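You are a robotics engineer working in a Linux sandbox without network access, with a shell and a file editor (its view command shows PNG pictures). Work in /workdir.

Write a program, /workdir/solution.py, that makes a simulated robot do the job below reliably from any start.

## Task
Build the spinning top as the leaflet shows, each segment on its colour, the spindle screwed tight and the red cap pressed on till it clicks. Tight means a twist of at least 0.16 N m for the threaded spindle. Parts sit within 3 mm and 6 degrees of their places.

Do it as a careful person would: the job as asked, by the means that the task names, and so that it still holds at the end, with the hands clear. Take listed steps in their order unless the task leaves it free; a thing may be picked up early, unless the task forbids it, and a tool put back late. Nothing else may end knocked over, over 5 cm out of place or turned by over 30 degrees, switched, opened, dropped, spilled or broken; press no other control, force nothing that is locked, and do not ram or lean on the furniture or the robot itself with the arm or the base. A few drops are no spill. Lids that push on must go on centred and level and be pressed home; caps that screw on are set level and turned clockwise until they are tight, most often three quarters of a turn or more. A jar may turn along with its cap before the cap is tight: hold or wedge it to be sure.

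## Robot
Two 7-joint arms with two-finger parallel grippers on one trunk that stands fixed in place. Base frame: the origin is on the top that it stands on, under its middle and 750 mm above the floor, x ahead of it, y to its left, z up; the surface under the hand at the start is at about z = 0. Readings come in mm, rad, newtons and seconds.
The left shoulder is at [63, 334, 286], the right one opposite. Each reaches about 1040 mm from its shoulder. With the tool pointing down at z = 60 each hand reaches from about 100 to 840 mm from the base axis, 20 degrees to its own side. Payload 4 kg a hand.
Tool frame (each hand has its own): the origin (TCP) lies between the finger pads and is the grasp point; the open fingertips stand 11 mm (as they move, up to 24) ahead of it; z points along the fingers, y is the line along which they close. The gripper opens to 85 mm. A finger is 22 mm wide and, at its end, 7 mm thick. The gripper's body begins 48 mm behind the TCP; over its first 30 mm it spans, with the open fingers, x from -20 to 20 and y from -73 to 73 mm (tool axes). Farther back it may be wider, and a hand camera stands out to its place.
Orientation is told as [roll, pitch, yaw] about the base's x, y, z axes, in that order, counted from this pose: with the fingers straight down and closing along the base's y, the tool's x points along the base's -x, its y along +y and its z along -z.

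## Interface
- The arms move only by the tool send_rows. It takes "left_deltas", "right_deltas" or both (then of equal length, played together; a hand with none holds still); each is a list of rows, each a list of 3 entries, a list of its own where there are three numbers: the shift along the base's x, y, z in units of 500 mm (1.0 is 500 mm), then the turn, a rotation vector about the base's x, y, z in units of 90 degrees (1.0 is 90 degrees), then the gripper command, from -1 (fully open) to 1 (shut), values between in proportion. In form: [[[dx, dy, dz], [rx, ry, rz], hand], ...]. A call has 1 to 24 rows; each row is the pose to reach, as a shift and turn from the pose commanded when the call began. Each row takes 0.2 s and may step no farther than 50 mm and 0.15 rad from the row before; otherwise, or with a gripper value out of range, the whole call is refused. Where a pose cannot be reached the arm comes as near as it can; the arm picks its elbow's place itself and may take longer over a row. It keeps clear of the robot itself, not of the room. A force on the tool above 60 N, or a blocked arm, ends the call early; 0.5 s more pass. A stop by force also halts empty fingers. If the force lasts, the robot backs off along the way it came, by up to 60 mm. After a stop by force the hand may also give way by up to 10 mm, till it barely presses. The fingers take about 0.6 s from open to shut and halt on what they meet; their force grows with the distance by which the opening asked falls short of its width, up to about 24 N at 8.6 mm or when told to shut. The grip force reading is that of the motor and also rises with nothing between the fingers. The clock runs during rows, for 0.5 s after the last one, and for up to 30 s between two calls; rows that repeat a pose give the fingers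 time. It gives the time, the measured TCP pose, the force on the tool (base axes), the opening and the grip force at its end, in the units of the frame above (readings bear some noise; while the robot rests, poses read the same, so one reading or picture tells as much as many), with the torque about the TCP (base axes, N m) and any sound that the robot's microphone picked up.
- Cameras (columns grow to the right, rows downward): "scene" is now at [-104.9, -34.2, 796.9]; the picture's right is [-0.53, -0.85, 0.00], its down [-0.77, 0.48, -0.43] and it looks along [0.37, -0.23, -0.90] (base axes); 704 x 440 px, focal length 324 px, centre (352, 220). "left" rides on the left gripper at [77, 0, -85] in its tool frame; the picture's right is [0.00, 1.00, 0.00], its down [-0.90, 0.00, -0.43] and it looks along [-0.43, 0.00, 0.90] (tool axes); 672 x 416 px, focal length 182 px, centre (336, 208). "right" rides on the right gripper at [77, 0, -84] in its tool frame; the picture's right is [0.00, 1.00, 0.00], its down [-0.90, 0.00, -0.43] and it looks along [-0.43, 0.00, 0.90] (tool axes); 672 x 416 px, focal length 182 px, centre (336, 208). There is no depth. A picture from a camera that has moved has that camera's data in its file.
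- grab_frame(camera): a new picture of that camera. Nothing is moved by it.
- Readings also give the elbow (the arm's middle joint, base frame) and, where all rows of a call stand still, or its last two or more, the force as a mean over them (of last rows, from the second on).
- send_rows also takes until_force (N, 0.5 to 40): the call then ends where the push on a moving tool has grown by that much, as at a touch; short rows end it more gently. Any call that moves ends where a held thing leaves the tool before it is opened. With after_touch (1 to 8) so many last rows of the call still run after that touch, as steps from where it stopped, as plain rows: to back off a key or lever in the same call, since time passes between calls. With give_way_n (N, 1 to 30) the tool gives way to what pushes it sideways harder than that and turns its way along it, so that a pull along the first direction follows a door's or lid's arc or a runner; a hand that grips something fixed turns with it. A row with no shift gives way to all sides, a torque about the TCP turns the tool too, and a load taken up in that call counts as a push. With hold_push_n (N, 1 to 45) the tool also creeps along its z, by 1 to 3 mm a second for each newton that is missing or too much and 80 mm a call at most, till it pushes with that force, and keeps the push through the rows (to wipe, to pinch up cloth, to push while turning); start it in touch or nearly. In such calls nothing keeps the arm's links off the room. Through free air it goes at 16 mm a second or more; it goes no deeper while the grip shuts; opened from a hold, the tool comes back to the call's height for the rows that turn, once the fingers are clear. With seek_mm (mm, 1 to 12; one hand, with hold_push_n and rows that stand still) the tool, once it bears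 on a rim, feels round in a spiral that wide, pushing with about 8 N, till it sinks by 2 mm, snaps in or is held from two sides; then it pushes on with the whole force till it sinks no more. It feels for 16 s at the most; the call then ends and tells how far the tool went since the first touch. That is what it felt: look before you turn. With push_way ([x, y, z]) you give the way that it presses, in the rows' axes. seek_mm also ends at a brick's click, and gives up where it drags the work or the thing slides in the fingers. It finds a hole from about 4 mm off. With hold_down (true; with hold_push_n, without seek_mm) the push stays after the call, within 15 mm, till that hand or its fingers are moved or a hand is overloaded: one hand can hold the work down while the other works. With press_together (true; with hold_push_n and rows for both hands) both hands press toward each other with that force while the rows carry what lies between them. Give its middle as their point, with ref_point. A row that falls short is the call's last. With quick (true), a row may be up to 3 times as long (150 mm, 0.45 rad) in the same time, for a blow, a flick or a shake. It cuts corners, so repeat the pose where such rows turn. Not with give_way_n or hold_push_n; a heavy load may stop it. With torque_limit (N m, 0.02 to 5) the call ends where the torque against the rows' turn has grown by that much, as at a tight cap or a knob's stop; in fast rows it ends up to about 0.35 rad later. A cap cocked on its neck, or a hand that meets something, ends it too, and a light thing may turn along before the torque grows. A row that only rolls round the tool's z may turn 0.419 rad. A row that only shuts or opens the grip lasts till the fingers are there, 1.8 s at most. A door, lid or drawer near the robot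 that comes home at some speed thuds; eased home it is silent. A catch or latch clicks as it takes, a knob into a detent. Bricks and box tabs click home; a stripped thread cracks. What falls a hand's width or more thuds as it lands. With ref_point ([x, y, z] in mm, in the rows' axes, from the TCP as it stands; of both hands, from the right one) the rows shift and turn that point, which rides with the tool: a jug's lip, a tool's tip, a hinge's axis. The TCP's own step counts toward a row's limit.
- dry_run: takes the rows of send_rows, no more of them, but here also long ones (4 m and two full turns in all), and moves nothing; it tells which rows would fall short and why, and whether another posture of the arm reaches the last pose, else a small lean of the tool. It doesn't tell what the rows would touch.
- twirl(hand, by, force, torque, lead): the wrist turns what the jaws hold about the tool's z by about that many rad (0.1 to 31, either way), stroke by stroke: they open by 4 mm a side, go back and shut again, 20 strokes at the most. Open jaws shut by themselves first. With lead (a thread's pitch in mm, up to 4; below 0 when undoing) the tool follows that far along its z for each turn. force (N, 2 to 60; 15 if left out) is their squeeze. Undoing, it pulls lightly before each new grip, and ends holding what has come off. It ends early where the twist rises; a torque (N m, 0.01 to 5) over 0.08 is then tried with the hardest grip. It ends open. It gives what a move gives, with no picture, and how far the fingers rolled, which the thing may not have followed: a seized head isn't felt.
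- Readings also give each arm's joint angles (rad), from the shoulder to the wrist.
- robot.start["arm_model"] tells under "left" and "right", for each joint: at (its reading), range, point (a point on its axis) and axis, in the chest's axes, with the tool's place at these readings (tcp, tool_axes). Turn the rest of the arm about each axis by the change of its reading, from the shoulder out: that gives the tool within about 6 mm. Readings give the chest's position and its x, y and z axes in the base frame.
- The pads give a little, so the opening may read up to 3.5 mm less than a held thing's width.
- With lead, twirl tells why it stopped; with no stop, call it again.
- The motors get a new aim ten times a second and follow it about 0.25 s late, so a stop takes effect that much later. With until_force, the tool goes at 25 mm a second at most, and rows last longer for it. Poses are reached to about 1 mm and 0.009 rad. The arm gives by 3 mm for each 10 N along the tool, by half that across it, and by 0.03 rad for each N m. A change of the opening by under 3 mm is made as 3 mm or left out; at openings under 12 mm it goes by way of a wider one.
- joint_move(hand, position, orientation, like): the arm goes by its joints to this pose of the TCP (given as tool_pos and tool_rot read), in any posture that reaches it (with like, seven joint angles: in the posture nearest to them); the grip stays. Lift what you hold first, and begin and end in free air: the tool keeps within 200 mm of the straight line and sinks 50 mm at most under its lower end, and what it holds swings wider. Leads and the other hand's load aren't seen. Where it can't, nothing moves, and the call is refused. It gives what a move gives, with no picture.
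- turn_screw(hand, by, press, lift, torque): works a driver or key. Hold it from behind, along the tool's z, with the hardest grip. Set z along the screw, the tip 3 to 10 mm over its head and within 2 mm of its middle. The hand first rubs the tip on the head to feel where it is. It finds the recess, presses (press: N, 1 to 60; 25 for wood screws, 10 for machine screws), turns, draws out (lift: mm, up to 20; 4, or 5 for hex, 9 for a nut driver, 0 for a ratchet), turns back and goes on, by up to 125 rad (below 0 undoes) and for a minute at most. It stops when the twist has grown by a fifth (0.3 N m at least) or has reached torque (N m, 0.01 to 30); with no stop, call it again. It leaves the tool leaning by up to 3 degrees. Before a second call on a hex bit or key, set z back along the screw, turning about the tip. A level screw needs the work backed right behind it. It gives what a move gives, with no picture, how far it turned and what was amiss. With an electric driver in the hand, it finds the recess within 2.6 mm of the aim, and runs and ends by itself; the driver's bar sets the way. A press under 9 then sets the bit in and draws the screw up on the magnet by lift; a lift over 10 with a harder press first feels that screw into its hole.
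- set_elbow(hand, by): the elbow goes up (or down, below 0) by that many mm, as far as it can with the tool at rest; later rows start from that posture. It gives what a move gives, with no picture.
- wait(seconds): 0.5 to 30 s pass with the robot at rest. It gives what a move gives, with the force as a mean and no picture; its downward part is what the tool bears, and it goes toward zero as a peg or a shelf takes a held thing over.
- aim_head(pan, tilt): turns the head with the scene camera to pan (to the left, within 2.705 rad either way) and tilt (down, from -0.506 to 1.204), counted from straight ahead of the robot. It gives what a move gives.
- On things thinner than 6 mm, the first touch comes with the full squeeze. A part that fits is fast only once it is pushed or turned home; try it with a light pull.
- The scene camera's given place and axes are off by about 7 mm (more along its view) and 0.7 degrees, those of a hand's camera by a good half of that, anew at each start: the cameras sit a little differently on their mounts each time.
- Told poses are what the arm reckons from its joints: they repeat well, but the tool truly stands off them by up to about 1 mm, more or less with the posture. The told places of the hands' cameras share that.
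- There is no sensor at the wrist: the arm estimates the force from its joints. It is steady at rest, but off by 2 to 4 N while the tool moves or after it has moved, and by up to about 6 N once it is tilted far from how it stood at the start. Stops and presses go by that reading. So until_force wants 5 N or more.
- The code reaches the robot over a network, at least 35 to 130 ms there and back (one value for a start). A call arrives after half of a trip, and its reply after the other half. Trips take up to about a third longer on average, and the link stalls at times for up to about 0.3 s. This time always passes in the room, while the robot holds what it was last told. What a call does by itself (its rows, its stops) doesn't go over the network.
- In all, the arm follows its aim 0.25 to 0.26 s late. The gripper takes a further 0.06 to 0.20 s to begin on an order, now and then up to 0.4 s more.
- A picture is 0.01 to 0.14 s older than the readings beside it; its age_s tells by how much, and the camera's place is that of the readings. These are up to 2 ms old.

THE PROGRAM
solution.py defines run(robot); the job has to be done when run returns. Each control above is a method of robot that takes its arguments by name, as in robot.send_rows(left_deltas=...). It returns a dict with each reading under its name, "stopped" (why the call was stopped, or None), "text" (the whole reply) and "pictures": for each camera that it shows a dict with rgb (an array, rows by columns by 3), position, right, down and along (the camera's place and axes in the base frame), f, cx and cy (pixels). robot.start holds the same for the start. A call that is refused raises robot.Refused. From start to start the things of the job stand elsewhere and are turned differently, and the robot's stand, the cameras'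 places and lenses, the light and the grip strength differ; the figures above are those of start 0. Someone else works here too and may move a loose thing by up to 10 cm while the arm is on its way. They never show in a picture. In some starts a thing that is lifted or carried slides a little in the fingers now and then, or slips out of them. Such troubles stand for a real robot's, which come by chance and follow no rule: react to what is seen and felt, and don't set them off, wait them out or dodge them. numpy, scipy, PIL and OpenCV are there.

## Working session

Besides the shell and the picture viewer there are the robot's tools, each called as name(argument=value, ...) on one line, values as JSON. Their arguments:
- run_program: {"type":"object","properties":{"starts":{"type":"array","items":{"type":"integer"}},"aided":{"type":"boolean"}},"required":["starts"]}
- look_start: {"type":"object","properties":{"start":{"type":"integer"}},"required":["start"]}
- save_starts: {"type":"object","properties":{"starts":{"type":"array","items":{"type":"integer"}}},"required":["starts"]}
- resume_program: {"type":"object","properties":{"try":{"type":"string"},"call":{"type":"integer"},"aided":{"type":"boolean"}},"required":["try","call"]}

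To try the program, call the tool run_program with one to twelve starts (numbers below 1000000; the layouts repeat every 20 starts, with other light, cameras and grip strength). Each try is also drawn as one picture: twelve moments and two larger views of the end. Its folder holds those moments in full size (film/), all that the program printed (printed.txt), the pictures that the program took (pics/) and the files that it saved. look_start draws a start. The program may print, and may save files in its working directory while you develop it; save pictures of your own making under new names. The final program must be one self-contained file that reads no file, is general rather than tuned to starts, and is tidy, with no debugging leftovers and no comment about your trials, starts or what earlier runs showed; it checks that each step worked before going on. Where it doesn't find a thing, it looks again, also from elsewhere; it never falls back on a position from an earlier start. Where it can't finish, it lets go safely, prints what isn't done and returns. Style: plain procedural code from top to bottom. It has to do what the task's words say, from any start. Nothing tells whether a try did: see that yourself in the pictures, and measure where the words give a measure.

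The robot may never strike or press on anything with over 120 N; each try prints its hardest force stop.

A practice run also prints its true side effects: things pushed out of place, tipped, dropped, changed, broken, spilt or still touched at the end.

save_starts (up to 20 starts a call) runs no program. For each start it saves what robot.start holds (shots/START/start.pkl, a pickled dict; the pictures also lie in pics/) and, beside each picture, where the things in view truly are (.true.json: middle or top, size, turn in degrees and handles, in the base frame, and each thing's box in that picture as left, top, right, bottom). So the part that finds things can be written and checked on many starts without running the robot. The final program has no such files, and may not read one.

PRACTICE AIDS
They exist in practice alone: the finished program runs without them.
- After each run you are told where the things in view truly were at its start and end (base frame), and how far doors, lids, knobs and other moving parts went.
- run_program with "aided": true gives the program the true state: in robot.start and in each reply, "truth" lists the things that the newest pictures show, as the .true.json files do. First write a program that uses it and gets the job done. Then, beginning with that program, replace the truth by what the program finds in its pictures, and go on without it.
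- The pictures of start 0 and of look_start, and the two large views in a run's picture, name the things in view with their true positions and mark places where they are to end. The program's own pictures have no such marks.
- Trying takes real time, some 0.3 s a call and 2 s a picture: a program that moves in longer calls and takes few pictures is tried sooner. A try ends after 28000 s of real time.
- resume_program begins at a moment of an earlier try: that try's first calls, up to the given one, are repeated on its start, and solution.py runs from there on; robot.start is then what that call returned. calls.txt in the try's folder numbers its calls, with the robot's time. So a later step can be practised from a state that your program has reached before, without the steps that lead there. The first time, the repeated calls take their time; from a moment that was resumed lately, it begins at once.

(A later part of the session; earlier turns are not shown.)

```bash
cd /workdir && cat src/e_job.py | head -420
```

```text
# ---------------------------------------------------------------- keeping track of the parts

def settle():
    """Gives each loose part the likeliest place at which it has been sighted."""
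    things = {}
    for _, name, place in sorted(job["sightings"], key=lambda sighting: -sighting[0]):
        middle = middle_of(name, place)
        taken = [np.linalg.norm((middle - middle_of(n, p))[:2]) < (58 if "lid" in (n, name) else 26)
                 for n, p in things.items()]
        wrong = [n == name and np.linalg.norm((middle - spot)[:2]) < 25 for n, spot in job["mistakes"]]
        if name in job["loose"] and name not in things and not any(taken + wrong):
            things[name] = place
    job["things"] = things


def notice(view, names=None):
    """Notes where a view shows the loose parts."""
    trust = 1.0 if view["camera"] == "scene" else 0.88
    for name in job["loose"] if names is None else names:
        job["sightings"] += [(trust * share, name, place) for share, place in find_part(view, name)]
    settle()


def record(name, place):
    """Notes a part's place as known, or with None as unknown."""
    job["sightings"] = [sighting for sighting in job["sightings"] if sighting[1] != name]
    if place is not None:
        job["sightings"].append((1.0, name, place))
        job["mistakes"] = [mistake for mistake in job["mistakes"] if mistake[0] != name]
    settle()


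def lose_track(name):
    """Notes that a part has left the fingers: it may lie anyhow on the mat, or sit on the top."""
    job["holding"], job["top"] = None, max(job["top"], LANDING_Z[name] + height_of(name))
    job["unsure"].add(name)
    record(name, None)


def well_known(name):
    return any(share > 0.5 and place is job["things"].get(name) for share, _, place in job["sightings"])


def search(names):
    """Looks over the mat from more and more places until the parts have been sighted."""
    for outward in (0.0, -0.9, 1.3, -1.7, 0.6, 2.0):
        for hand in job["hands"]:
            if all(well_known(name) for name in names):
                break
            if travel(hand, station(hand, outward, 330.0, 270.0)):
                notice(look(hand))
                notice(look("scene"))
                park(hand)
    log("search", names, {n: p[:2, 3].round().tolist() for n, p in job["things"].items()})  # DEV


def find_fixtures():
    """Finds the mat, the leaflet and the body, and takes the hands out of the way."""
    first = look("scene")
    job["mat"] = find_mat(first)
    for hand in HANDS:
        shift(hand, UP * max(0.0, 380 - tool_frame(hand)[2, 3]), 40)
    for hand in sorted(HANDS, key=lambda h: -SIDE[h] * tool_frame(h)[1, 3]) * 2:
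        if hand in job["away"] and set_posture(hand, home(hand)):
            job["away"].discard(hand)
    job["parked"] = {hand: arm_capsules(hand) for hand in HANDS}
    views = [first]
    for pan in (0.0, -0.5, 0.5):
        call("aim_head", pan=pan, tilt=1.2)
        views.insert(0, look("scene"))
        job["mat"], leaflet = find_mat(views[0]), find_leaflet(views[0])
        if leaflet is not None:
            job["leaflet"] = leaflet
            body = find_body(views[0])
            if body is not None:
                job["body"] = {camera: body for camera in job["mount"]}
                return views
    raise Setback("the body or the leaflet is not to be seen")


def views_round(hand, place, z):
    """Views from three sides, with the open hand at a height over a place."""
    poses = np.array([np.r_[place[:2, 3], z, heading, 0.0] for heading in HEADINGS])
    park(other(hand))
    angles, easy, views = postures(hand, poses)[0], np.flatnonzero(pose_costs(hand, poses, 85) < 4), []
    set_grip(hand, 85.0)
    for wrist in (-1.9, 0.0, 1.9) if len(easy) else ():
        if travel(hand, poses[easy[np.argmin(abs(angles[easy, 6] - wrist))]]):
            views.append(look(hand))
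    return views


def handiest(place):
    """The hands in the order in which they reach a place with ease."""
    return sorted(job["hands"], key=lambda hand: abs(np.linalg.norm(place[:2, 3] - shoulder(hand)[:2]) - 430))


def calibrate(hand):
    """Looks at the body from three sides, which gives its place and the hand camera's error."""
    views = views_round(hand, job["body"][hand], POST_Z + 44)
    park(hand)
    starts = [find_body(view) for view in views]
    starts = [start for start in starts if start is not None]
    if len(views) < 2 or not starts:
        return None
    mount, body, quality = fit_mount(views, starts[len(starts) // 2])
    log("calibrated", hand, mount[:3].round(2), np.degrees(mount[3:]).round(2), body[:3, 3].round(2), round(np.degrees(bearing(body[:3, 0])), 2), round(quality, 2), job["reading"]["clock"])  # DEV
    if quality < 0.6:
        return None
    job["mount"][hand], job["body"][hand] = mount, body
    return [mounted(view, mount) for view in views]


def survey():
    """Finds everything on the table and calibrates the cameras on the body."""
    job.update(hands=[], body={}, sightings=[], mount={camera: np.zeros(6) for camera in HANDS + ("scene",)})
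    scene_views, hand_views = find_fixtures(), []
    for hand in HANDS:
        views = calibrate(hand) or calibrate(hand)
        if views:
            job["hands"].append(hand)
            hand_views += views
    if not job["hands"]:
        raise Setback("the body could not be measured")
    off = (job["body"][job["hands"][0]] - job["body"]["scene"])[:3, 3] * (1, 1, 0)
    job["mount"]["scene"] = np.r_[off @ scene_views[0]["told"][:3, :3], 0, 0, 0]
    job["body"]["scene"] = job["body"][job["hands"][0]]
    job["leaflet"][:2] += off[:2]
    job["mat"] += np.repeat(off[:2], 2)
    for view in scene_views:
        notice(mounted(view, job["mount"]["scene"]))
    for view in hand_views:
        notice(view)
    search(ORDER)


# ---------------------------------------------------------------- taking a part

def table_spread(name, place):
    """How far off a resting part may be, in shift and turn."""
    return 4, 4, 0, 0, 0, 0.15 * has_heading(name, place)


def measure(views, name, habit=0.25):
    """A resting part's frame from close views; habit favours the way in which it was thought to rest."""
    expected = job["things"][name]
    found = [sighting for view in views for sighting in find_part(view, name, middle_of(name, expected), 135.0)]
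    starts = [place for _, place in sorted(found, key=lambda sighting: -sighting[0])[:4 * len(views)]]
    if name in ("ballast", "cap"):
        middles = [middle_of(name, place) for place in starts[:2]]
        if len(views) > 1:
            middles += [middle_of(name, expected), np.mean(middles + [middle_of(name, expected)], axis=0)]
        starts = [rest for middle in middles for rest in every_rest(name, middle)]
    starts.append(expected)
    if name == "lid":
        starts = [place @ frame(axes=turn_z(k * PI / 9)) for place in starts for k in range(3)]
    fits = []
    for start in starts:
        place, quality = fit_part(views, name, start, table_spread(name, start))
        score = quality + habit * (place[:3, 2] @ expected[:3, 2] > 0.9)
        if name == "cap" and shows_hole(name, place):
            score += np.mean([hole_is_dark(view, place) for view in views]) - 0.5
        fits += [(score, place)] * int(quality > 0.45)
    log("  measure", name, len(views), [(p[:3, 3].round(2).tolist(), int(round(np.degrees(bearing(p[:3, 1])) - 90)), int(round(np.degrees(lean_of(p)))), float(round(q, 2))) for q, p in sorted(fits, key=lambda f: -f[0])[:2]], job["reading"]["clock"], true_place(name, middle_of(name, expected)))  # DEV
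    _, place = max(fits, key=lambda f: f[0], default=(0.0, None))
    for view in views: keep("measure" if len(views) == 1 else "inspect", view, name, place if fits else expected)  # DEV
    if place is None:
        if not any(share >= 1 and n == name for share, n, _ in job["sightings"]):
            job["mistakes"].append((name, middle_of(name, expected)))
        job["unsure"].add(name)
        record(name, None)
        for view in views:
            notice(view)
        raise Setback("the %s is not where it was seen" % name)
    if name == "lid" or not has_heading(name, place):
        step = PI / 3 if name == "lid" else 1e-3
        turn = wrap(bearing(expected[:3, 1]) - bearing(place[:3, 1]))
        place = frame(place[:3, 3], turn_z(np.round(turn / step) * step) @ place[:3, :3])
    record(name, place)
    return place


def inspect(name):
    """Looks at a part from several sides, to tell how it has come to rest."""
    place = job["things"][name]
    for z in (100.0, 150.0, 230.0):
        for hand in handiest(place):
            views = views_round(hand, place, z)
            if len(views) > 1:
                measure(views, name, habit=0.0)
                return


def come_over(name):
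    """Brings an open hand just over a part, and returns the plan for taking it."""
    for _ in range(6):
        for hand in filter(twisted, HANDS):
            park(hand)
        place = job["things"][name]
        for hand, turn, pitch, release in grasp_plans(name, place):
            pose = grasp_pose(name, place, turn, pitch)
            park(other(hand))
            set_grip(hand, grip_of(name, place)[0] + SPARE)
            if travel(hand, raised(pose, 70), then=[pose]):
                break
        else:
            raise Setback("no way to the %s was found" % name)
        log("plan", name, hand, round(np.degrees(turn)), round(np.degrees(pitch)), "fit" if release is None else round(np.degrees(release)), pose.round(2).tolist())  # DEV
        job["attempt"] = (name, hand, pose[3])
        view = look(hand)
        seen = measure([view], name)
        notice(view, [n for n in job["loose"] if n != name])
        pose = grasp_pose(name, seen, turn, pitch)
        turned = abs(lean_of(place) - lean_of(seen)) > 0.2 or abs(wrap(pose[3] - pose_now(hand)[3])) > 0.7
        if turned or has_moved(name, place, seen, 35) or np.isinf(column_costs(hand, [pose], opening_of(hand), (name,))):
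            continue
        top = apply(seen, np.vstack(SHAPE[name]))[:, 2].max()
        tips = apply(pose_frame(pose), hand_balls(opening_of(hand))[:36, :3])[:, 2].min()
        follow(hand, steps_between(pose_now(hand), near(hand, raised(pose, np.ceil(top + 5 - tips)))))
        closer = look(hand)
        again, quality = fit_part([closer], name, seen, table_spread(name, seen), (3, 2, 1.5, 1.5))
        keep("measure", closer, name, again)  # DEV
        log("  closer", (again - seen)[:2, 3], round(quality, 2), true_place(name, middle_of(name, seen)))  # DEV
        if quality > 0.42 and np.linalg.norm((again - seen)[:2, 3]) < 2.5:
            record(name, fit_part([view, closer], name, seen, table_spread(name, seen), (2, 1.5, 1.5))[0])
            return hand, turn, pitch, release
        job["failed"].append(job["attempt"])
        shift(hand, UP * 40)
    raise Setback("the %s does not stay in its place" % name)


def take(name):
    """Grips a part and lifts it; returns the hand, the part's frame in it, and the pitch for setting it down."""
    hand, turn, pitch, release = come_over(name)
    place = job["things"][name]
    pose, width = grasp_pose(name, place, turn, pitch), grip_of(name, place)[0]
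    trim(hand, np.r_[pose[:2], tool_frame(hand)[2, 3], pose[3:]])
    if not any(lower(hand, pose[2], 4.0, 8.0) for _ in range(2)):
        raise Setback("the fingers met something over the %s" % name)
    trim(hand, pose)
    set_grip(hand, 0.0)
    log("  gripped", opening_of(hand), job["reading"][hand + "_gripper_force"], force_on(hand))  # DEV
    slack = 20.0 if grip_of(name, place) in (GRIP_FACES, GRIP_EDGES) else 0.0
    if not -4.0 - slack < opening_of(hand) - width < 2.5 + slack or opening_of(hand) < 4:
        raise Setback("the %s is not in the grip" % name)
    view = look(hand)
    held = np.linalg.inv(view["tool"]) @ place
    held[1, 3] -= apply(held, (0, 0, grip_of(name, place)[1]))[1]
    seen, quality = fit_held(view, name, held, UP, np.zeros(4), (0.3, 2, 0, 0), (3, 2, 1.5, 1.5))
    if quality > 0.4 and not slack:
        job["jaw middle"][hand] += (0.15 if name in ("lid", "yellow") else 1.0) * np.array([(seen - held)[1, 3], 1.0])
    held[1, 3] += job["jaw middle"][hand][0] / job["jaw middle"][hand][1]
    keep("grip", view, name, view["tool"] @ held)  # DEV
    log("  held", held[:3, 3].round(2), round(quality, 2), true_in_hand(view, name, held))  # DEV
    job["holding"] = (hand, name, held)
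    shift(hand, UP * 30)
    return hand, held, release


def check_hold(view):
    """The held part's frame in the tool as a view shows it now, for it may have slid."""
    hand, name, held = job["holding"]
    keep("hold", view, name, view["tool"] @ held)  # DEV
    slid = find_slide(view, name, held)
    log("  hold", opening_of(hand), job["slide log"], job["reading"]["clock"], true_in_hand(view, name, held), "SLID" * (slid is not held))  # DEV
    job["holding"] = (hand, name, slid)
    return slid


def let_go(hand):
    job["holding"] = None
    set_grip(hand, opening_of(hand) + SPARE)


def put_aside(hand, name, held, pitch):
    """Sets a held part down on a free spot."""
    load = load_points(name, held)
    for pose in spare_places(hand, name, held, pose_now(hand), pitch, opening_of(hand)):
        if travel(hand, raised(pose, 25), (name,), load, then=[pose]):
            break
    else:
        raise Setback("there is no free spot for the %s" % name)
    log("  aside", pose.round(2))  # DEV
    held = check_hold(look(hand))
    pose = on_table(name, held, pose)
    trim(hand, raised(pose, 8))
    for _ in range(2):
        if tool_frame(hand)[2, 3] > pose[2] + 1.5:
            lower(hand, pose[2] - 2, 1.0, 5.0)
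    log("  down", (pose_now(hand) - pose)[:3].round(2), force_on(hand), bool(job["reading"]["stopped"]))  # DEV
    record(name, set_down(name, tool_frame(hand) @ held))
    let_go(hand)
    follow(hand, steps_between(pose_now(hand), pose_now(hand) - np.r_[30 * tool_frame(hand)[:3, 2], 0, 0]))
    shift(hand, UP * 60)


# ---------------------------------------------------------------- fitting a part

THREAD_PITCH = 1.25
TWIST = 0.25


def underside(hand, held):
    return (tool_frame(hand) @ held)[2, 3]


def carry_low(hand, name, held, pose):
    """Brings a held part close to the stand just over the mat, so that it cannot fall far on the way."""
    now, load = pose_now(hand), load_points(name, held)
    back = np.linalg.norm((now - pose)[:2])
    spots = [np.r_[pose[:2] + (now - pose)[:2] * away / back, pose[2] - SEAT_Z[name] + z, heading, 0.0]
             for heading in (pose[3], now[3]) for away in (145, 185) for z in (30, 58) if back > away + 20]
    for spot in spots:
        if pose_costs(hand, [spot], opening_of(hand), (name,), load)[0] < 2.5 and travel(hand, spot, (name,), load):
            return


def bring_over(hand, name, held):
    """Carries a held part to just over its seat, and returns that seat."""
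    rise = job["top"] + HOVER - SEAT_Z[name]
    for _, seat in easy_seats(hand, name, held)[:8]:
        pose = pose_of(seat @ np.linalg.inv(held))
        carry_low(hand, name, held, pose)
        if travel(hand, raised(pose, rise), (name,), load_points(name, held), then=[pose]):
            return seat
    raise Setback("no way to the top was found for the %s" % name)


def aim_at(hand, name, held, seat):
    """Lines a held part up just over the post, or a segment just over the rim."""
    pose = pose_of(seat @ np.linalg.inv(held))
    follow(hand, steps_between(pose_now(hand), near(hand, np.r_[pose[:2], pose_now(hand)[2], pose[3:]])))
    pose = raised(pose, 20 if name in SEGMENTS else round(job["top"] + 8 - SEAT_Z[name]))
    if lower(hand, pose[2], 5.0, 8.0) or lower(hand, pose[2], 5.0, 8.0):
        trim(hand, pose)


def slide_down(hand, name, seat):
    """Lowers a held part into its seat. Where it stops early, it feels for the post or aims a little differently."""
    for outward in (0.0, -1.0, 1.0):
        view = look(hand)
        held = check_hold(view)
        body = body_seen(view, name, held) if name in ORDER[:5] else job["body"][hand]
        aim = body @ np.linalg.inv(job["body"][hand]) @ seat @ frame((outward * (name in SEGMENTS), 0, 0))
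        aim_at(hand, name, held, aim)
        log("  over", (tool_frame(hand) @ held - aim)[:3, 3], job["reading"]["clock"])  # DEV
        for feel in (False, False) + (True, False) * (name not in SEGMENTS):
            if feel:
                send(hand, [row(hand)] * 2, hold_push_n=8.0, seek_mm=3.0)
                log("  seek", job["reading"]["stopped"])  # DEV
            else:
                lower(hand, tool_frame(hand)[2, 3] - underside(hand, held) + LANDING_Z[name] - 3, 3.0, 7.0)
            log("  down", (tool_frame(hand) @ held)[:3, 3], force_on(hand), job["reading"]["stopped"] and job["reading"]["stopped"][25:70], opening_of(hand), job["reading"]["clock"])  # DEV
            if underside(hand, held) < LANDING_Z[name] + (1.4 if name == "spindle" else 3.0):
                return
        shift(hand, UP * round(job["top"] + HOVER - underside(hand, held)))
    raise Setback("the %s does not go down into its seat" % name)


def put_on(hand, name, held):
    """Carries a held part to the top and leaves it in its seat; a well centred spindle stays in the grip."""
    seat = bring_over(hand, name, held)
    job["heard"] = ""
    slide_down(hand, name, seat)
    if name == "cap":
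        lower(hand, tool_frame(hand)[2, 3] - 6, 1.0, 13.0)
        log("  press", pose_now(hand), force_on(hand), job["heard"])  # DEV
    centred = abs(job["holding"][2][0, 3]) < 1.0
    lose_track(name)
    if not (name == "spindle" and centred):
        let_go(hand)


def reach_for_spindle(hand, z):
    """Brings the open fingers round the nut of the spindle that stands on the post."""
    place = frame(UP * z) @ job["body"][hand]
    pose = grasp_pose("spindle", place, 0, 0)
    held = np.linalg.inv(pose_frame(pose)) @ place
    set_grip(hand, GRIP["spindle"][0] + SPARE)
    aim_at(hand, "spindle", held, bring_over(hand, "spindle", held))
    if not any(lower(hand, pose[2], 4.0, 8.0) for _ in range(2)):
        raise Setback("the fingers met something over the spindle")


def screw_tight(hand, z):
    """Turns the spindle clockwise, down from a height, until the twist has twice risen to the mark."""
    heading, left, stops = pose_now(hand)[3], z - SEAT_Z["spindle"], 0
    tight = np.r_[grasp_pose("spindle", frame(UP * SEAT_Z["spindle"]) @ job["body"][hand], 0, 0)[:3], heading, 0]
    log("  start", pose_now(hand), job["reading"][hand + "_joint angles"])  # DEV
    for _ in range(12):
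        if job["grip"][hand] < 1:
            now, start = pose_now(hand), raised(tight, max(left, 0.0) + 1)
            follow(hand, steps_between(now, np.r_[start[:3], now[3] + wrap(heading - now[3] - 1.3) + 1.3, 0]))
            trim(hand, start)
        reading = call("twirl", hand=hand, by=31.0, force=20.0, torque=TWIST, lead=THREAD_PITCH)
        job["grip"][hand] = 1 - 2 * opening_of(hand) / 85
        left -= reading["fingers rolled"] * THREAD_PITCH / (2 * PI)
        stops += "torque asked" in str(reading["stopped"]) and left < 1.5
        look(hand)  # DEV
        log("  twirl", reading["stopped"], round(reading["fingers rolled"], 1), pose_now(hand), reading[hand + "_joint angles"], [(t["yaw"], t["centre"][2]) for t in job["truth"] or () if "spindle" in t["name"] or "body" in t["name"]])  # DEV
        if opening_of(hand) < GRIP["spindle"][0] - 6:
            raise Setback("the spindle's nut is not between the fingers")
        if stops == 2:
            return
    raise Setback("the spindle does not come tight")


def press_home(hand):
    """Presses the cap down with the fingertips, harder each time, unless it has clicked."""
    on_top = SEAT_Z["cap"] + height_of("cap") + fingertip(0)
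    for push in (20.0, 35.0):
        if "snap" in job["heard"]:
            return
        shift(hand, UP * max(0.0, on_top + 12 - tool_frame(hand)[2, 3]))
        set_grip(hand, 0.0)
        trim(hand, np.r_[job["body"][hand][:2, 3], on_top + 10, pose_now(hand)[3], 0])
        lower(hand, on_top - 0.35 * push - 2, 1.0, push)
        log("  tips", pose_now(hand)[2] - on_top, force_on(hand), job["heard"])  # DEV
    if "snap" not in job["heard"]:
```

```bash
cd /workdir && sed -n 420,700p src/e_job.py
```

```text
    if "snap" not in job["heard"]:
        raise Setback("the cap does not click")


def height_on_top(views, name):
    """The height at which the views show a part on the top; None unless its outline and colour are at its seat."""
    seat, travel_left = seat_frames(views[0]["camera"], name)[0], LANDING_Z[name] - SEAT_Z[name]
    spread = (1, 1, travel_left / 2, 0, 0, 0.02 * has_heading(name, seat))
    fits = [fit_part(views, name, frame(UP * z) @ seat, spread) for z in {SEAT_Z[name], LANDING_Z[name]}]
    place, quality = max(fits, key=lambda f: f[1])
    for view in views: keep("after", view, name, place)  # DEV
    log("  after", (place - seat)[:3, 3], round(quality, 2), true_place(name, middle_of(name, place)))  # DEV
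    if name in ("ballast", "lid"):
        return place[2, 3] if quality > 0.55 else None
    pieces = [apply(place, piece) for piece in SHAPE[name]]
    inside = [coloured_like(view, name)[paint(view, pieces) > paint(view, view["fingers"])] for view in views]
    log("  colour", np.concatenate(inside).mean().round(2))  # DEV
    return place[2, 3] if quality > 0.3 and np.concatenate(inside).mean() > 0.55 else None


def find_on_top(name):
    """Looks whether a part sits on the top; returns the hand that looked and the part's height."""
    for hand in handiest(job["body"]["scene"]):
        views = views_round(hand, job["body"][hand], job["top"] + 44)
        if views:
            return hand, height_on_top(views, name)
    return None, None


def locate(name):
    """Looks afresh for a part on the mat, from more places if need be."""
    for hand in HANDS:
        park(hand)
    job["sightings"] = [(min(share, 0.55), n, place) for share, n, place in job["sightings"]]
    notice(look("scene"))
    search([name])
    if name not in job["things"]:
        job["mistakes"] = []
        raise Setback("the %s is not to be seen" % name)


def fetch(name):
    """Takes a part, by way of the table if need be, and puts it on the top; returns the hand that did."""
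    locate(name)
    for _ in range(6):
        if name in job["unsure"]:
            inspect(name)
        hand, held, release = take(name)
        tip_over(hand, name, release)  # DEV
        if release is None:
            put_on(hand, name, held)
            return hand
        put_aside(hand, name, held, release)
    raise Setback("the %s could not be taken the right way" % name)


def mount_part(name):
    """Puts a part on the top unless it is there, fastens it, and checks that it is in its seat."""
    if name in job["unsure"] and name not in job["things"]: gather(name)  # DEV
    hand, z = find_on_top(name) if name in job["unsure"] and name not in job["things"] else (None, None)
    if z is None:
        hand, z = fetch(name), LANDING_Z[name]
    elif name == "spindle":
        reach_for_spindle(hand, z)
    if name == "spindle":
        screw_tight(hand, z)
    if name == "cap":
        press_home(hand)
    shift(hand, UP * max(10.0, job["top"] + 50 - tool_frame(hand)[2, 3]))
    z = height_on_top([look(hand)], name)
    if z is None or z > SEAT_Z[name] + 4:
        raise Setback("the %s is not seen in its seat" % name)
    job["loose"].remove(name)
    settle()


def withdraw():
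    """Sets down what is held, and takes the hands away."""
    if job["holding"]:
        hand, name, held = job["holding"]
        shift(hand, UP * max(20.0, safe_height(hand) - 30 - underside(hand, held)))
        put_aside(hand, name, held, pose_now(hand)[4])
    log("  away", [pose_now(h) for h in job["away"]], job["reading"]["clock"])  # DEV
    for hand in sorted(job["away"]):
        if job["grip"][hand] > 0.99:
            set_grip(hand, opening_of(hand) + SPARE)
        shift(hand, UP * max(0.0, safe_height(hand) - tool_frame(hand)[2, 3]))
        park(hand)
    look("scene"); log("  rests", [(t["name"][-8:], t["centre"], t["yaw"], t["tilt"]) for t in job["truth"] or () if any(("segment" if n in SEGMENTS else n) in t["name"] for n in job["loose"][:1])])  # DEV


def safe_height(hand):
    """The height from which a hand can move off to any side."""
    near_top = np.linalg.norm((tool_frame(hand) - job["body"][hand])[:2, 3]) < 130
    return job["top"] + 45 if near_top else 100.0


def persist(tries, step, *arguments, then=None):
    """Tries a step until it works; after each setback it does what then names."""
    for _ in range(tries):
        try:
            step(*arguments)
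            return True
        except Setback as setback:
            print("Setback:", setback)
            log("SETBACK", setback, job["reading"]["clock"])  # DEV
            job["failed"] += [job.pop("attempt")] if "attempt" in job else []
            if then and not persist(3, then):
                break
    return False


def begin(robot):
    job.clear()
    job.update({"robot": robot, "reading": robot.start, "arm model": robot.start["arm_model"], "heard": "",
                "top": POST_Z, "away": set(HANDS), "grip": dict.fromkeys(HANDS, -1.0), "holding": None,
                "jaw middle": {hand: np.array([0.0, 0.15]) for hand in HANDS},
                "loose": list(ORDER), "things": {}, "mistakes": [], "unsure": set(), "failed": []})
    job["camera in tool"] = {hand: np.linalg.inv(tool_frame(hand)) @ told_frame(robot.start["pictures"][hand])
                             for hand in HANDS}


NEAR = 4  # DEV
def mishap(hand, rows, options):  # DEV
    if not (NEAR and job["holding"]) or options: return rows  # DEV
    dice = job.setdefault("dice", np.random.default_rng(int(abs(job["robot"].start["pictures"]["scene"]["position"][0]) * 100) + DROP_SEED))  # DEV
    name, drops = job["holding"][1], job.setdefault("drops", [])  # DEV
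    if ORDER.index(name) < job.setdefault("first drop", dice.choice(FIRST)) or drops.count(name) >= NEAR: return rows  # DEV
    away = np.linalg.norm((np.array([[0, 0, 0]] + [r[0] for r in rows]) * 500 + (tool_frame(hand) - job["body"][hand])[:3, 3])[:, :2], axis=1)  # DEV
    hits = np.flatnonzero((away[1:] < job.setdefault("drop at", dice.uniform(5, 95))) & (away[1:] < away[:-1] - 8))  # DEV
    if not len(hits): return rows  # DEV
    drops.append(name); job.pop("drop at"); wide = 1 - 2 * (opening_of(hand) + 8) / 85  # DEV
    rows = [[r[0], r[1], r[2] if i < hits[0] else wide] for i, r in enumerate((rows + rows[-1:] * 2)[:min(hits[0] + 3, 24)])]  # DEV
    call("send_rows", **{hand + "_deltas": rows}); log("  HOOK", name, away[hits[0] + 1].round())  # DEV
    return [row(hand)]  # DEV
FIRST = (0, 0, 1, 2, 3, 4, 4, 4, 5, 6, 7)  # DEV
def gather(name):  # DEV
    look("scene"); t = [t for t in job["truth"] if ("segment" if name in SEGMENTS else name) in t["name"] and np.linalg.norm((t["centre"] - job["body"]["scene"][:3, 3])[:2]) < 120]  # DEV
    stray = [t for t in t if t["centre"][2] > 26 and not (t["tilt"] < 3 and abs(np.linalg.norm((t["centre"] - job["body"]["scene"][:3, 3])[:2]) - 30 * (name in SEGMENTS)) < 3)]  # DEV
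    if not stray: return  # DEV
    for hand in job["hands"]:  # DEV
        for z in (44, 90):  # DEV
            for view in views_round(hand, job["body"][hand], job["top"] + z): keep("stray%s%d" % (hand, z), view, name, None)  # DEV
    print("STRAY", name, stray); raise KeyboardInterrupt  # DEV
DROP_SEED = 0  # DEV
TIP = ()  # DEV
def tip_over(hand, name, release):  # DEV
    if name not in TIP or release is not None or name in job.setdefault("tipped", set()): return  # DEV
    dice = job.setdefault("dice", np.random.default_rng(int(abs(job["robot"].start["pictures"]["scene"]["position"][0]) * 100) + DROP_SEED))  # DEV
    job["tipped"].add(name); shift(hand, UP * 45)  # DEV
    for _ in range(20):  # DEV
        around = dice.uniform(0, 2 * PI); turn = np.array([np.cos(around), np.sin(around), 0]) * 1.1  # DEV
        rows = [row(hand, (0, 0, 0), turn * k / 10) for k in range(1, 11)]  # DEV
        end = nudge(tool_frame(hand), np.r_[0, 0, 0, turn]); balls = hand_balls(40); pts = apply(end, balls[:, :3])  # DEV
        if (np.minimum(np.minimum(gap_to_room(pts, (name,)), gap_to_robot(pts, MAST)), pts[:, 2]) - balls[:, 3]).min() > 15 and "short" not in job["robot"].dry_run(**{hand + "_deltas": rows})["text"]: break  # DEV
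    else: return  # DEV
    call("send_rows", **{hand + "_deltas": rows}); call("send_rows", **{hand + "_deltas": [[[0, 0, 0], [0, 0, 0], -0.2]]}); log("  TIP", name, turn)  # DEV
    send(hand, [row(hand, (0, 0, 0), -turn * k / 10) for k in range(1, 11)])  # DEV


def log(*words):  # DEV
    with open("log.txt", "a") as file: print(*words, file=file)  # DEV


def true_thing(name, near):  # DEV
    things = [t for t in job.get("truth") or () if ("segment" if name in SEGMENTS else name) in t["name"]]  # DEV
    return min(things, key=lambda t: np.linalg.norm(t["centre"] - near), default=None)  # DEV


def true_place(name, near):  # DEV
    t = true_thing(name, near)  # DEV
    return ("TRUE", t["centre"], t["yaw"], t["tilt"]) if t else ""  # DEV


def true_in_hand(view, name, held):  # DEV
    points = np.vstack(SHAPE[name]); middle = apply(view["tool"] @ held, (points.min(0) + points.max(0)) / 2)  # DEV
    t = true_thing(name, middle)  # DEV
    return ("TRUE", ((t["centre"] - middle) @ view["tool"][:3, :3]).round(1).tolist(), t["tilt"], round(float(np.degrees(wrap(np.radians(t["yaw"]) - bearing((view["tool"] @ held)[:3, 0])))), 1)) if t else ""  # DEV


def keep(tag, view, name, place):  # DEV
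    import pickle  # DEV
    job["kept"] = job.get("kept", 0) + 1  # DEV
    pickle.dump(({k: (v.astype(np.uint8) if k == "rgb" else v) for k, v in view.items() if k not in ("colours", "hidden", "screen")}, name, place, {k: v for k, v in job.items() if k in ("body", "mat", "leaflet", "top", "truth")}), open("k%02d_%s_%s.pkl" % (job["kept"], name, tag), "wb"))  # DEV


def let_go_here():
    """Lowers what is still held until it rests on something, and opens the fingers."""
    hand = job["holding"][0]
    lower(hand, 20.0, 4.0)
    let_go(hand)


def run(robot):
    begin(robot)
    np.set_printoptions(precision=2, suppress=True, linewidth=200)  # DEV
    if persist(3, survey):
        for name in ORDER:
            try:  # DEV
                if persist(12, mount_part, name, then=withdraw): continue  # DEV
            except KeyboardInterrupt: return  # DEV
            break  # DEV
            if not persist(12, mount_part, name, then=withdraw):
                break
        if not persist(2, withdraw) and job["holding"]:
            persist(1, let_go_here)
            persist(2, withdraw)
    print("Not done: " + ", ".join(job["loose"]) if job["loose"] else "The top is built.")
```

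```bash
cd /workdir && cat src/c_plan.py
```

```text
# ---------------------------------------------------------------- planning
# A pose is x, y, z, heading, pitch. The camera rides behind the heading, and with a pitch
# above 0 the hand leans forward over its fingers, so that the camera is on its upper side.

UPPER_ARM, FOREARM, WRIST = 420.8, 314.3, 309.5
HEADINGS = np.arange(24) * PI / 12


def pose_frame(pose):
    return frame(pose[:3], turn_z(pose[3]) @ turn_y(pose[4]) @ FINGERS_DOWN)


def pose_of(tool):
    heading = bearing(tool[:3, 1]) - PI / 2
    fingers = turn_z(-heading) @ tool[:3, 2]
    return np.r_[tool[:3, 3], heading, np.arctan2(-fingers[0], -fingers[2])]


def pose_now(hand):
    return pose_of(tool_frame(hand))


def raised(pose, by):
    return pose + (0, 0, by, 0, 0)


def shoulder(hand):
    return np.array([63.0, 334.0 * SIDE[hand], 286.0])


def station(hand, outward, radius, z):
    """A pose round the arm's own base, so far to its own side, with the camera facing the base."""
    around = SIDE[hand] * outward
    return np.r_[shoulder(hand)[:2] + radius * np.array([np.cos(around), np.sin(around)]), z, around + PI, 0.0]


def home(hand):
    """Where a hand waits: to its own side, as far as the wall allows."""
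    room = job["mat"][3] - 170 - shoulder("left")[1] if hand == "left" else np.inf
    return station(hand, np.arcsin(np.clip(room / 290, -0.15, 0.7)), 290.0, 380.0)


def other(hand):
    return HANDS[1 - HANDS.index(hand)]


def postures(hand, poses):
    """Joint angles that reach poses with the elbow up, and where elbow and wrist then are."""
    tools = np.array([pose_frame(pose) for pose in poses])
    wrist = tools[:, :3, 3] - WRIST * tools[:, :3, 2]
    span = wrist - shoulder(hand)
    length, around = np.linalg.norm(span, axis=1), bearing(span.T)
    bend = np.arccos(np.clip((length ** 2 - UPPER_ARM ** 2 - FOREARM ** 2) / (2 * UPPER_ARM * FOREARM), -1, 1))
    lean = np.arccos(span[:, 2] / length) - np.arctan2(FOREARM * np.sin(bend), UPPER_ARM + FOREARM * np.cos(bend))
    forearm = Rotation.from_euler("ZY", np.c_[around, lean + bend]).as_matrix()
    m = forearm.transpose(0, 2, 1) @ tools[:, :3, :3]
    angles = np.c_[-SIDE[hand] * around, lean, np.zeros(len(tools)), bend,
                   SIDE[hand] * np.arctan2(m[:, 1, 2], m[:, 0, 2]), np.arccos(np.clip(m[:, 2, 2], -1, 1)),
                   wrap(PI + SIDE[hand] * np.arctan2(m[:, 2, 1], -m[:, 2, 0]))]
    return angles, wrist - FOREARM * forearm[:, :, 2], wrist


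def joint_room(angles):
    """How far the joints stay from their ends and from folding the wrist straight."""
    return np.min([2.8 - abs(angles[:, 0]), 2.5 - angles[:, 3], angles[:, 3] - 0.45, 2.2 - abs(angles[:, 4]),
                   angles[:, 5] - 0.15, 1.92 - angles[:, 5], 2.8 - abs(angles[:, 6])], axis=0)


def hand_balls(opening):
    """The hand as balls (x, y, z, radius) in the tool frame; the pads come first."""
    half, tip = opening / 2, fingertip(opening)
    pads = np.c_[box((-11, 0, 11), (-half - 7, -half, half, half + 7), (tip, tip - 12, tip - 25)), np.zeros(36)]
    links = [(0, s * y, z, r) for s in (-1, 1) for y, z, r in (
        (half + 13, tip - 40, 15), (half + 22, tip - 54, 13), (45 + half / 2.1, -55, 14),
        (54 + half / 5, -80, 14), (20, -70, 25))]
    rest = [(0, 0, z, 46) for z in range(-95, -340, -35)]
    rest += [(80, -12, -97, 28), (80, 12, -97, 28), (50, 0, -120, 28), (55, -25, -175, 34), (55, 25, -175, 34)]
    return np.vstack([pads, links, rest])


def gap_to_cylinder(points, centre, radius, top):
    out = np.linalg.norm(points[..., :2] - centre[:2], axis=-1) - radius
    over = points[..., 2] - top
    return np.hypot(np.maximum(out, 0), np.maximum(over, 0)) + np.minimum(np.maximum(out, over), 0)


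def footprint(name, place):
    """Upright cylinders (centre, radius, top) that hold a loose part."""
    if name in SEGMENTS and lean_of(place) < 0.1:
        return [(apply(place, (0, y, 0)), r, 21) for y, r in ((-26, 16), (0, 24), (26, 16))]
    if name == "spindle" and lean_of(place) > 1:
        return [(apply(place, (0, 0, z)), r, top) for z, r, top in ((7, 16, 28), (30, 12, 16), (54, 12, 12))]
    points = apply(place, np.vstack(SHAPE[name]))
    centre = middle_of(name, place)
    return [(centre, np.linalg.norm((points - centre)[:, :2], axis=1).max(), points[:, 2].max())]


def gap_to_room(points, skip=()):
    """Distance of points from the walls, the leaflet, the top on its stand and the loose parts."""
    _, front, right, left = job["mat"]
    gaps = [front - 20 - points[..., 0], left - 20 - points[..., 1],
            np.maximum(points[..., 1] - right, points[..., 2] - 220)]
    x, y, yaw = job["leaflet"]
    local = (points - (x, y, 0)) @ turn_z(yaw)
    slope = np.arctan2(LEAFLET_HEIGHT, LEAFLET_DEPTH)
    face = local[..., 2] * np.cos(slope) - (local[..., 0] + LEAFLET_DEPTH / 2) * np.sin(slope)
    gaps.append(np.max([face, abs(local[..., 1]) - LEAFLET_WIDTH / 2, local[..., 2] - LEAFLET_HEIGHT,
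                        -local[..., 0] - LEAFLET_DEPTH / 2], axis=0) - 10)
    cylinders = [c for name, place in job["things"].items() if name not in skip for c in footprint(name, place)]
    gaps += [gap_to_cylinder(points, centre, radius + 4, top) for centre, radius, top in cylinders]
    if "body" not in skip:
        body = job["body"]["scene"]
        local = (points - body[:3, 3]) @ body[:3, :3]
        gaps += [np.maximum(abs(local[..., :2]).max(-1) - 60, local[..., 2] - 13),
                 gap_to_cylinder(points, body[:3, 3], 58, 88), gap_to_cylinder(points, body[:3, 3], 15, job["top"])]
    return np.min(gaps, axis=0)


def gap_to_robot(points, capsules):
    return np.min([distance_to_line(points, a, b) - radius for a, b, radius in capsules], axis=0)


def clearance(hand, poses, opening, skip=(), load=None):
    """For each pose: the least gap round the hand and its load, and the arm's joint angles."""
    tools = np.array([pose_frame(pose) for pose in poses])
    balls = hand_balls(opening)
    if load is not None:
        balls = np.vstack([np.c_[load, np.zeros(len(load))], balls])
    points = np.einsum("nij,kj->nki", tools[:, :3, :3], balls[:, :3]) + tools[:, None, :3, 3]
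    others = job["parked"][other(hand)] + MAST
    own = [(shoulder(hand) * (1, 1, 0), shoulder(hand), 52)]
    gaps = np.minimum(gap_to_room(points, skip), gap_to_robot(points, others + own))
    over_table = np.where(balls[:, 3] > 0, points[..., 2] - 4, np.where(points[..., 2] > -1.5, np.inf, -1))
    gaps = (np.minimum(gaps, over_table) - balls[:, 3]).min(1)
    angles, elbow, wrist = postures(hand, poses)
    links = np.concatenate([np.linspace(elbow, wrist, 6, axis=1),
                            np.linspace(0.6 * elbow + 0.4 * shoulder(hand), elbow, 3, axis=1)], axis=1)
    return np.minimum(gaps, np.minimum(gap_to_robot(links, others) - 35, gap_to_room(links) - 60).min(1)), angles


def pose_costs(hand, poses, opening, skip=(), load=None):
    """How awkward each pose is; infinite where it cannot be taken."""
    gaps, angles = clearance(hand, poses, opening, skip, load)
    room = joint_room(angles)
    cost = 3 * np.clip(1 - gaps / 30, 0, 1) ** 2 + 2 * np.clip(1 - room / 0.35, 0, 1) ** 2 + 0.2 * angles[:, 4] ** 2
    return np.where((gaps > 0) & (room > 0), cost, np.inf)


def column_costs(hand, poses, opening, skip=(), load=None, heights=(0, 30, 70)):
    """The same for coming straight down into each pose."""
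    return np.max([pose_costs(hand, raised(np.array(poses), by), opening, skip, load) for by in heights], axis=0)


def steps_between(a, b, pivot=None):
    """Poses in small steps from a to b: straight, or swinging round a pivot."""
    count = int(np.ceil(max(np.linalg.norm(b[:3] - a[:3]) / (30 if pivot is None else 24),
                            np.linalg.norm(b[3:] - a[3:]) / 0.11, 1e-9)))
    poses = np.linspace(a, b, count + 1)[1:]
    if pivot is not None:
        spoke_a, spoke_b, share = (a[:2] - pivot[:2]), (b[:2] - pivot[:2]), np.arange(1, count + 1) / count
        angle = bearing(spoke_a) + share * (bearing(spoke_b) - bearing(spoke_a))
        radius = (1 - share) * np.linalg.norm(spoke_a) + share * np.linalg.norm(spoke_b)
        poses[:, :2] = pivot[:2] + radius[:, None] * np.c_[np.cos(angle), np.sin(angle)]
    return poses


def routes(hand, start, goal, opening, skip=(), load=None):
    """Clear ways from pose to pose (up, across, down), the lowest and shortest first."""
    ends, end_angles = clearance(hand, [start, goal], opening, skip, load)
    if ends[1] < -3:
        return
    least_room = min(0.0, joint_room(end_angles).min()) - 0.02
    unwinds = SIDE[hand] * (end_angles[0, 6] - end_angles[1, 6] + end_angles[0, 0] - end_angles[1, 0])
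    turn = wrap(goal[3] - start[3] - unwinds)
    turns = [unwinds + turn] + [unwinds + turn - np.sign(turn) * 2 * PI] * int(abs(turn) > 1)
    for wanted, height in [(14, z) for z in (0, 110, 160, 220, 290, 370)] + [(2, z) for z in (160, 220, 290)]:
        for turn in turns:
            end = np.r_[goal[:3], start[3] + turn, goal[4]]
            a, b = (np.r_[pose[:2], max(pose[2], height), pose[3:]] for pose in (start, end))
            via = np.r_[320.0, 150.0 * SIDE[hand], max(a[2], b[2]), (a[3] + b[3]) / 2, 0]
            for across in ([steps_between(a, b)], [steps_between(a, b, shoulder(hand))],
                           [steps_between(a, via, shoulder(hand)), steps_between(via, b, shoulder(hand))]):
                path = np.vstack([steps_between(start, a)] + across + [steps_between(b, end)])
                gaps, angles = clearance(hand, path, opening, skip, load)
                if gaps.min() > min(wanted, ends.min() - 1) and joint_room(angles).min() > least_room and \
                        abs(np.diff(np.r_[end_angles[0, 6], angles[:, 6]])).max() < 1:
                    yield path


# How each part is held: the width between the pads, the height on its axis that they aim at,
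# and the height that they stay above while it stands.
GRIP = {colour: (12.0, 15.0, 9.5) for colour in SEGMENTS}
GRIP.update(ballast=(18.0, 19.0, 10.0), lid=(24.6, 30.0, 23.0), spindle=(26.0, 9.0, 3.5),
            sleeve=(22.0, 27.0, 14.0), cap=(26.0, 9.0, 3.0))
GRIP_LYING = {"ballast": (43.8, 3.0, 7.0), "spindle": (9.2, 33.0, 2.0), "sleeve": (22.0, 19.0, 2.5), "cap": (26.0, 8.0, 2.5)}
# A segment that lies on its knob is held by its faces if it is steep, and else by two edges.
GRIP_FACES, GRIP_EDGES = (24.0, 4.0, 23.0), (41.0, 4.0, 2.5)
SPARE = 16.0
HOVER = 14.0


def grip_of(name, place):
    if name in SEGMENTS and lean_of(place) > 1.9:
        return GRIP_FACES if lean_of(place) < 2.3 else GRIP_EDGES
    return GRIP_LYING[name] if name in GRIP_LYING and lies(place) else GRIP[name]


def grasp_pose(name, place, turn, pitch):
    """The pose that holds a part, with the heading turned so much from the part's own."""
    width, aim, floor = grip_of(name, place)
    heading, point = heading_of(place) + turn, apply(place, (0, 0, aim))
    across, _, back = (turn_z(heading) @ turn_y(pitch)).T
    if grip_of(name, place) is GRIP[name]:
        sine, cosine = across @ place[:3, 2], max(back @ place[:3, 2], 0.05)
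        depth = max((aim - floor - 11 * abs(sine)) / cosine, 4.0)
        point = point + across * (11 * abs(sine) + depth * cosine - aim + floor) * sine / (sine ** 2 + 1e-6)
    else:
        depth = min((point[2] - floor - 11 * abs(np.sin(pitch))) / np.cos(pitch), 16.0)
    return np.r_[point - back * (depth - fingertip(width)), heading, pitch]


def load_points(name, held):
    """Points on a held part, in the tool frame."""
    return apply(held, np.vstack([piece[::3] if len(piece) > 12 else piece for piece in SHAPE[name]]))


def seat_frames(hand, name):
    """The frames that a part may have on the top, at height 0."""
    body = job["body"][hand]
    if name in SEGMENTS:
        return [body @ frame(axes=turn_z(SEGMENTS.index(name) * 2 * PI / 3)) @ frame((SEGMENT_SEAT, 0, 0))]
    return [body @ frame(axes=turn_z(turn)) for turn in (HEADINGS[::4] if name == "lid" else HEADINGS)]


# The height of each part's underside when it is home.
SEAT_Z = dict({colour: 64.0 for colour in SEGMENTS}, ballast=55.0, lid=68.0, spindle=104.0, sleeve=120.0, cap=161.5)
# Where the spindle meets its thread and the cap its catch.
LANDING_Z = dict(SEAT_Z, spindle=111.3, cap=163.5)
STROKE = 2.65


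def easy_seats(hand, name, held):
    """A part's seats that a hand holding it so can come down on, as (cost, frame), the easiest first."""
    seats = [frame(UP * SEAT_Z[name]) @ seat for seat in seat_frames(hand, name)]
    poses = np.array([pose_of(seat @ np.linalg.inv(held)) for seat in seats])
    rise = job["top"] + HOVER - SEAT_Z[name]
    costs = column_costs(hand, poses, GRIP[name][0] + SPARE, ("body", name), heights=(0, rise))
    costs = costs + 0.05 * abs(postures(hand, poses)[0][:, 6])
    if name == "spindle":
        swings = [pose_costs(hand, poses - (0, 0, 0, swing, 0), 45, ("body", name)) for swing in np.linspace(0, STROKE, 9)]
        costs = costs + np.minimum(swings, 6).max(0)
    return [(costs[i], seats[i]) for i in np.argsort(costs) if np.isfinite(costs[i])]


def closing_turns(name, place):
    """The turns from a leaning part's own heading at which the jaws meet it squarely."""
    if grip_of(name, place) is GRIP_FACES:
        return [PI / 2]
    if grip_of(name, place) is GRIP_EDGES:
        pairs = [place[:3, :3] @ turn_z(side * PI / 6) for side in (-1, 1)]
        return [bearing(pair[:, 1]) - heading_of(place) for pair in pairs
                if abs(turn_z(bearing(pair[:, 1]))[:, 1] @ pair[:, 0]) > 0.83]
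    return [0.0] if has_heading(name, place) else HEADINGS[:12]


def ways_to_take(name, place):
    """Ways to take a part as (turn, pitch, pitch at which it is set down again or None to fit it at once).

    A leaning part is swung upright, a cap on its head is first laid on its side, and any may be just moved.
    """
    if lean_of(place) < 0.08:
        turns = HEADINGS[::4] if name == "lid" else HEADINGS
        exact = [side + d for side in (0, PI) for d in (0, -0.3, 0.3)] if name in SEGMENTS else turns
        return [(turn, 0.0, None) for turn in exact] + \
            [(turn, p, p) for turn in turns for p in np.radians((-45, -38, -30, -20, -10, 0, 10, 20, 30, 38, 45))]
    ways = []
    for turn in [turn + side for turn in closing_turns(name, place) for side in (0, PI)]:
        axis = turn_z(-heading_of(place) - turn) @ place[:3, 2]
        lean = np.arctan2(axis[0], axis[2])
        swing = lean - np.sign(lean) * PI / 2 if name == "cap" and abs(lean) > 2.3 else np.clip(lean, -1.75, 1.75)
        swings = [swing, -swing] if name == "sleeve" and abs(abs(lean) - PI / 2) < 0.1 or abs(lean) > 3.1 else [swing]
        if grip_of(name, place) is not GRIP_FACES:
            ways += [(turn, end + s, end) for s in swings for end in np.radians(np.arange(-50, 71, 5)) if -0.88 < end + s < 1.23]
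        over_plate = name in SEGMENTS and grip_of(name, place) is GRIP[name]
        ways += [(turn, p, p) for p in np.radians(np.arange(-30, 61, 15)) if lies(place) and not (over_plate and p * lean < 0)]
    return ways


def grasp_options(name, place, onward=False):
    """Ways to take a part as (cost, hand, turn, pitch, release), the best first; onward leaves out mere moves."""
    ways = [(turn, pitch, release) for turn, pitch, release in ways_to_take(name, place) if not onward or release != pitch]
    poses = np.array([grasp_pose(name, place, turn, pitch) for turn, pitch, _ in ways])
    options = []
    for hand in job["hands"]:
        costs = column_costs(hand, poses, grip_of(name, place)[0] + SPARE, (name,))
        costs += np.linalg.norm(poses[:, :2] - shoulder(hand)[:2], axis=1) / 800
        seat_cost = None
        for cost, pose, (turn, pitch, release) in zip(costs, poses, ways):
            if not np.isfinite(cost):
                continue
            if release is None:
                if seat_cost is None or name in SEGMENTS:
                    seats = easy_seats(hand, name, np.linalg.inv(pose_frame(pose)) @ place)
                    seat_cost = seats[0][0] if seats else np.inf
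                cost += seat_cost + (abs(np.sin(turn)) * 2 if name in SEGMENTS else 0)
            elif release == pitch:
                cost += 5 + 3 * pitch ** 2
            else:
                cost += 0.3 * (pitch ** 2 + release ** 2)
            if np.isfinite(cost):
                cost += sum(n == name and h == hand and abs(wrap(t - pose[3])) < 0.6 for n, h, t in job["failed"]) * 2
                options.append((cost, hand, turn, pitch, release))
    return sorted(options, key=lambda option: option[0])


def set_down(name, place):
    """How a part comes to rest that is let go of in this frame just over the table."""
    upward = place[2, :3] if name in SEGMENTS else turn_y(lean_of(place))[2]
    rest = max(RESTS[name], key=lambda rest: resting(name, 0, 0, 0, rest)[2, :3] @ upward)
    yaw = bearing(place[:3, 2]) if rest[0] % 180 else bearing(place[:3, 1]) - PI / 2
    return resting(name, place[0, 3], place[1, 3], yaw, rest)


def on_table(name, held, pose):
    """The pose at the height at which a held part, or else the fingers, come down on the table."""
    tool = pose_frame(pose)
    part, pads = apply(tool @ held, np.vstack(SHAPE[name])), apply(tool, hand_balls(SPARE)[:36, :3])
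    return raised(pose, -min(part[:, 2].min(), pads[:, 2].min() - 1.5))


def spare_places(hand, name, held, start, pitch, width):
    """Poses that set a held part down on free mat, where it is easy to take next; the best first."""
    xs, ys = np.arange(120.0, 600, 35), np.arange(-630.0, 640, 35)
    spots = np.stack(np.meshgrid(xs, ys, [15.0]), -1).reshape(-1, 3)
    size = np.linalg.norm(np.vstack(SHAPE[name])[:, :2], axis=1).max() + 12
    room = np.minimum(gap_to_room(spots, (name,)), gap_to_robot(spots, MAST) - 60) - size
    away = {side: np.linalg.norm((spots - shoulder(side))[:, :2], axis=1) for side in HANDS}
    costs = 2 * np.clip(1 - room / 70, 0, 1) ** 2 + np.linalg.norm(spots[:, :2] - start[:2], axis=1) / 300
    costs[(room < 12) | (away[hand] < 290) | (away[hand] > 700) | (away[other(hand)] < 200)] = np.inf
    tool, load = pose_frame(np.r_[0, 0, 0, 0, pitch]), load_points(name, held)
    offset = np.r_[-middle_of(name, tool @ held)[:2], on_table(name, held, np.r_[0, 0, 0, 0, pitch])[2]]
    options = []
    for index in np.argsort(costs)[:np.isfinite(costs).sum()]:
        poses = np.array([np.r_[spots[index] * (1, 1, 0) + turn_z(h) @ offset, h, pitch] for h in HEADINGS])
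        totals = costs[index] + column_costs(hand, poses, width + SPARE, (name,), load)
        sweep = np.linspace(raised(poses, 60) * (1, 1, 1, 1, 0), raised(poses, 60), 10).reshape(-1, 5)
        totals[joint_room(postures(hand, sweep)[0]).reshape(10, -1).min(0) < 0] = np.inf
        options += [(totals[i], poses[i]) for i in np.argsort(totals)[:8:4] if np.isfinite(totals[i])]
        if len(options) > 80:
            break
    ranked = []
    for cost, pose in sorted(options, key=lambda option: option[0])[:60]:
        if next(routes(hand, start, raised(pose, 40), width, (name,), load), None) is not None:
            nexts = grasp_options(name, set_down(name, pose_frame(pose) @ held), onward=True)
            ranked.append((cost + (nexts[0][0] if nexts else 20), pose))
        if sum(total < cost + 1.5 for total, _ in ranked) >= 3:
            break
    return [pose for _, pose in sorted(ranked, key=lambda option: option[0])]


def grasp_plans(name, place):
    """The grasp options that the hand can come to and go on from, as (hand, turn, pitch, release)."""
    width, failed = grip_of(name, place)[0], set()
    for _, hand, turn, pitch, release in grasp_options(name, place):
        pose = grasp_pose(name, place, turn, pitch)
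        if (hand, pitch, release) in failed or \
                next(routes(hand, pose_now(hand), raised(pose, 70), width + SPARE), None) is None:
            continue
        held = np.linalg.inv(pose_frame(pose)) @ place
        if release is None or spare_places(hand, name, held, raised(pose, 40), release, width):
            yield hand, turn, pitch, release
        else:
            failed.add((hand, pitch, release))
```

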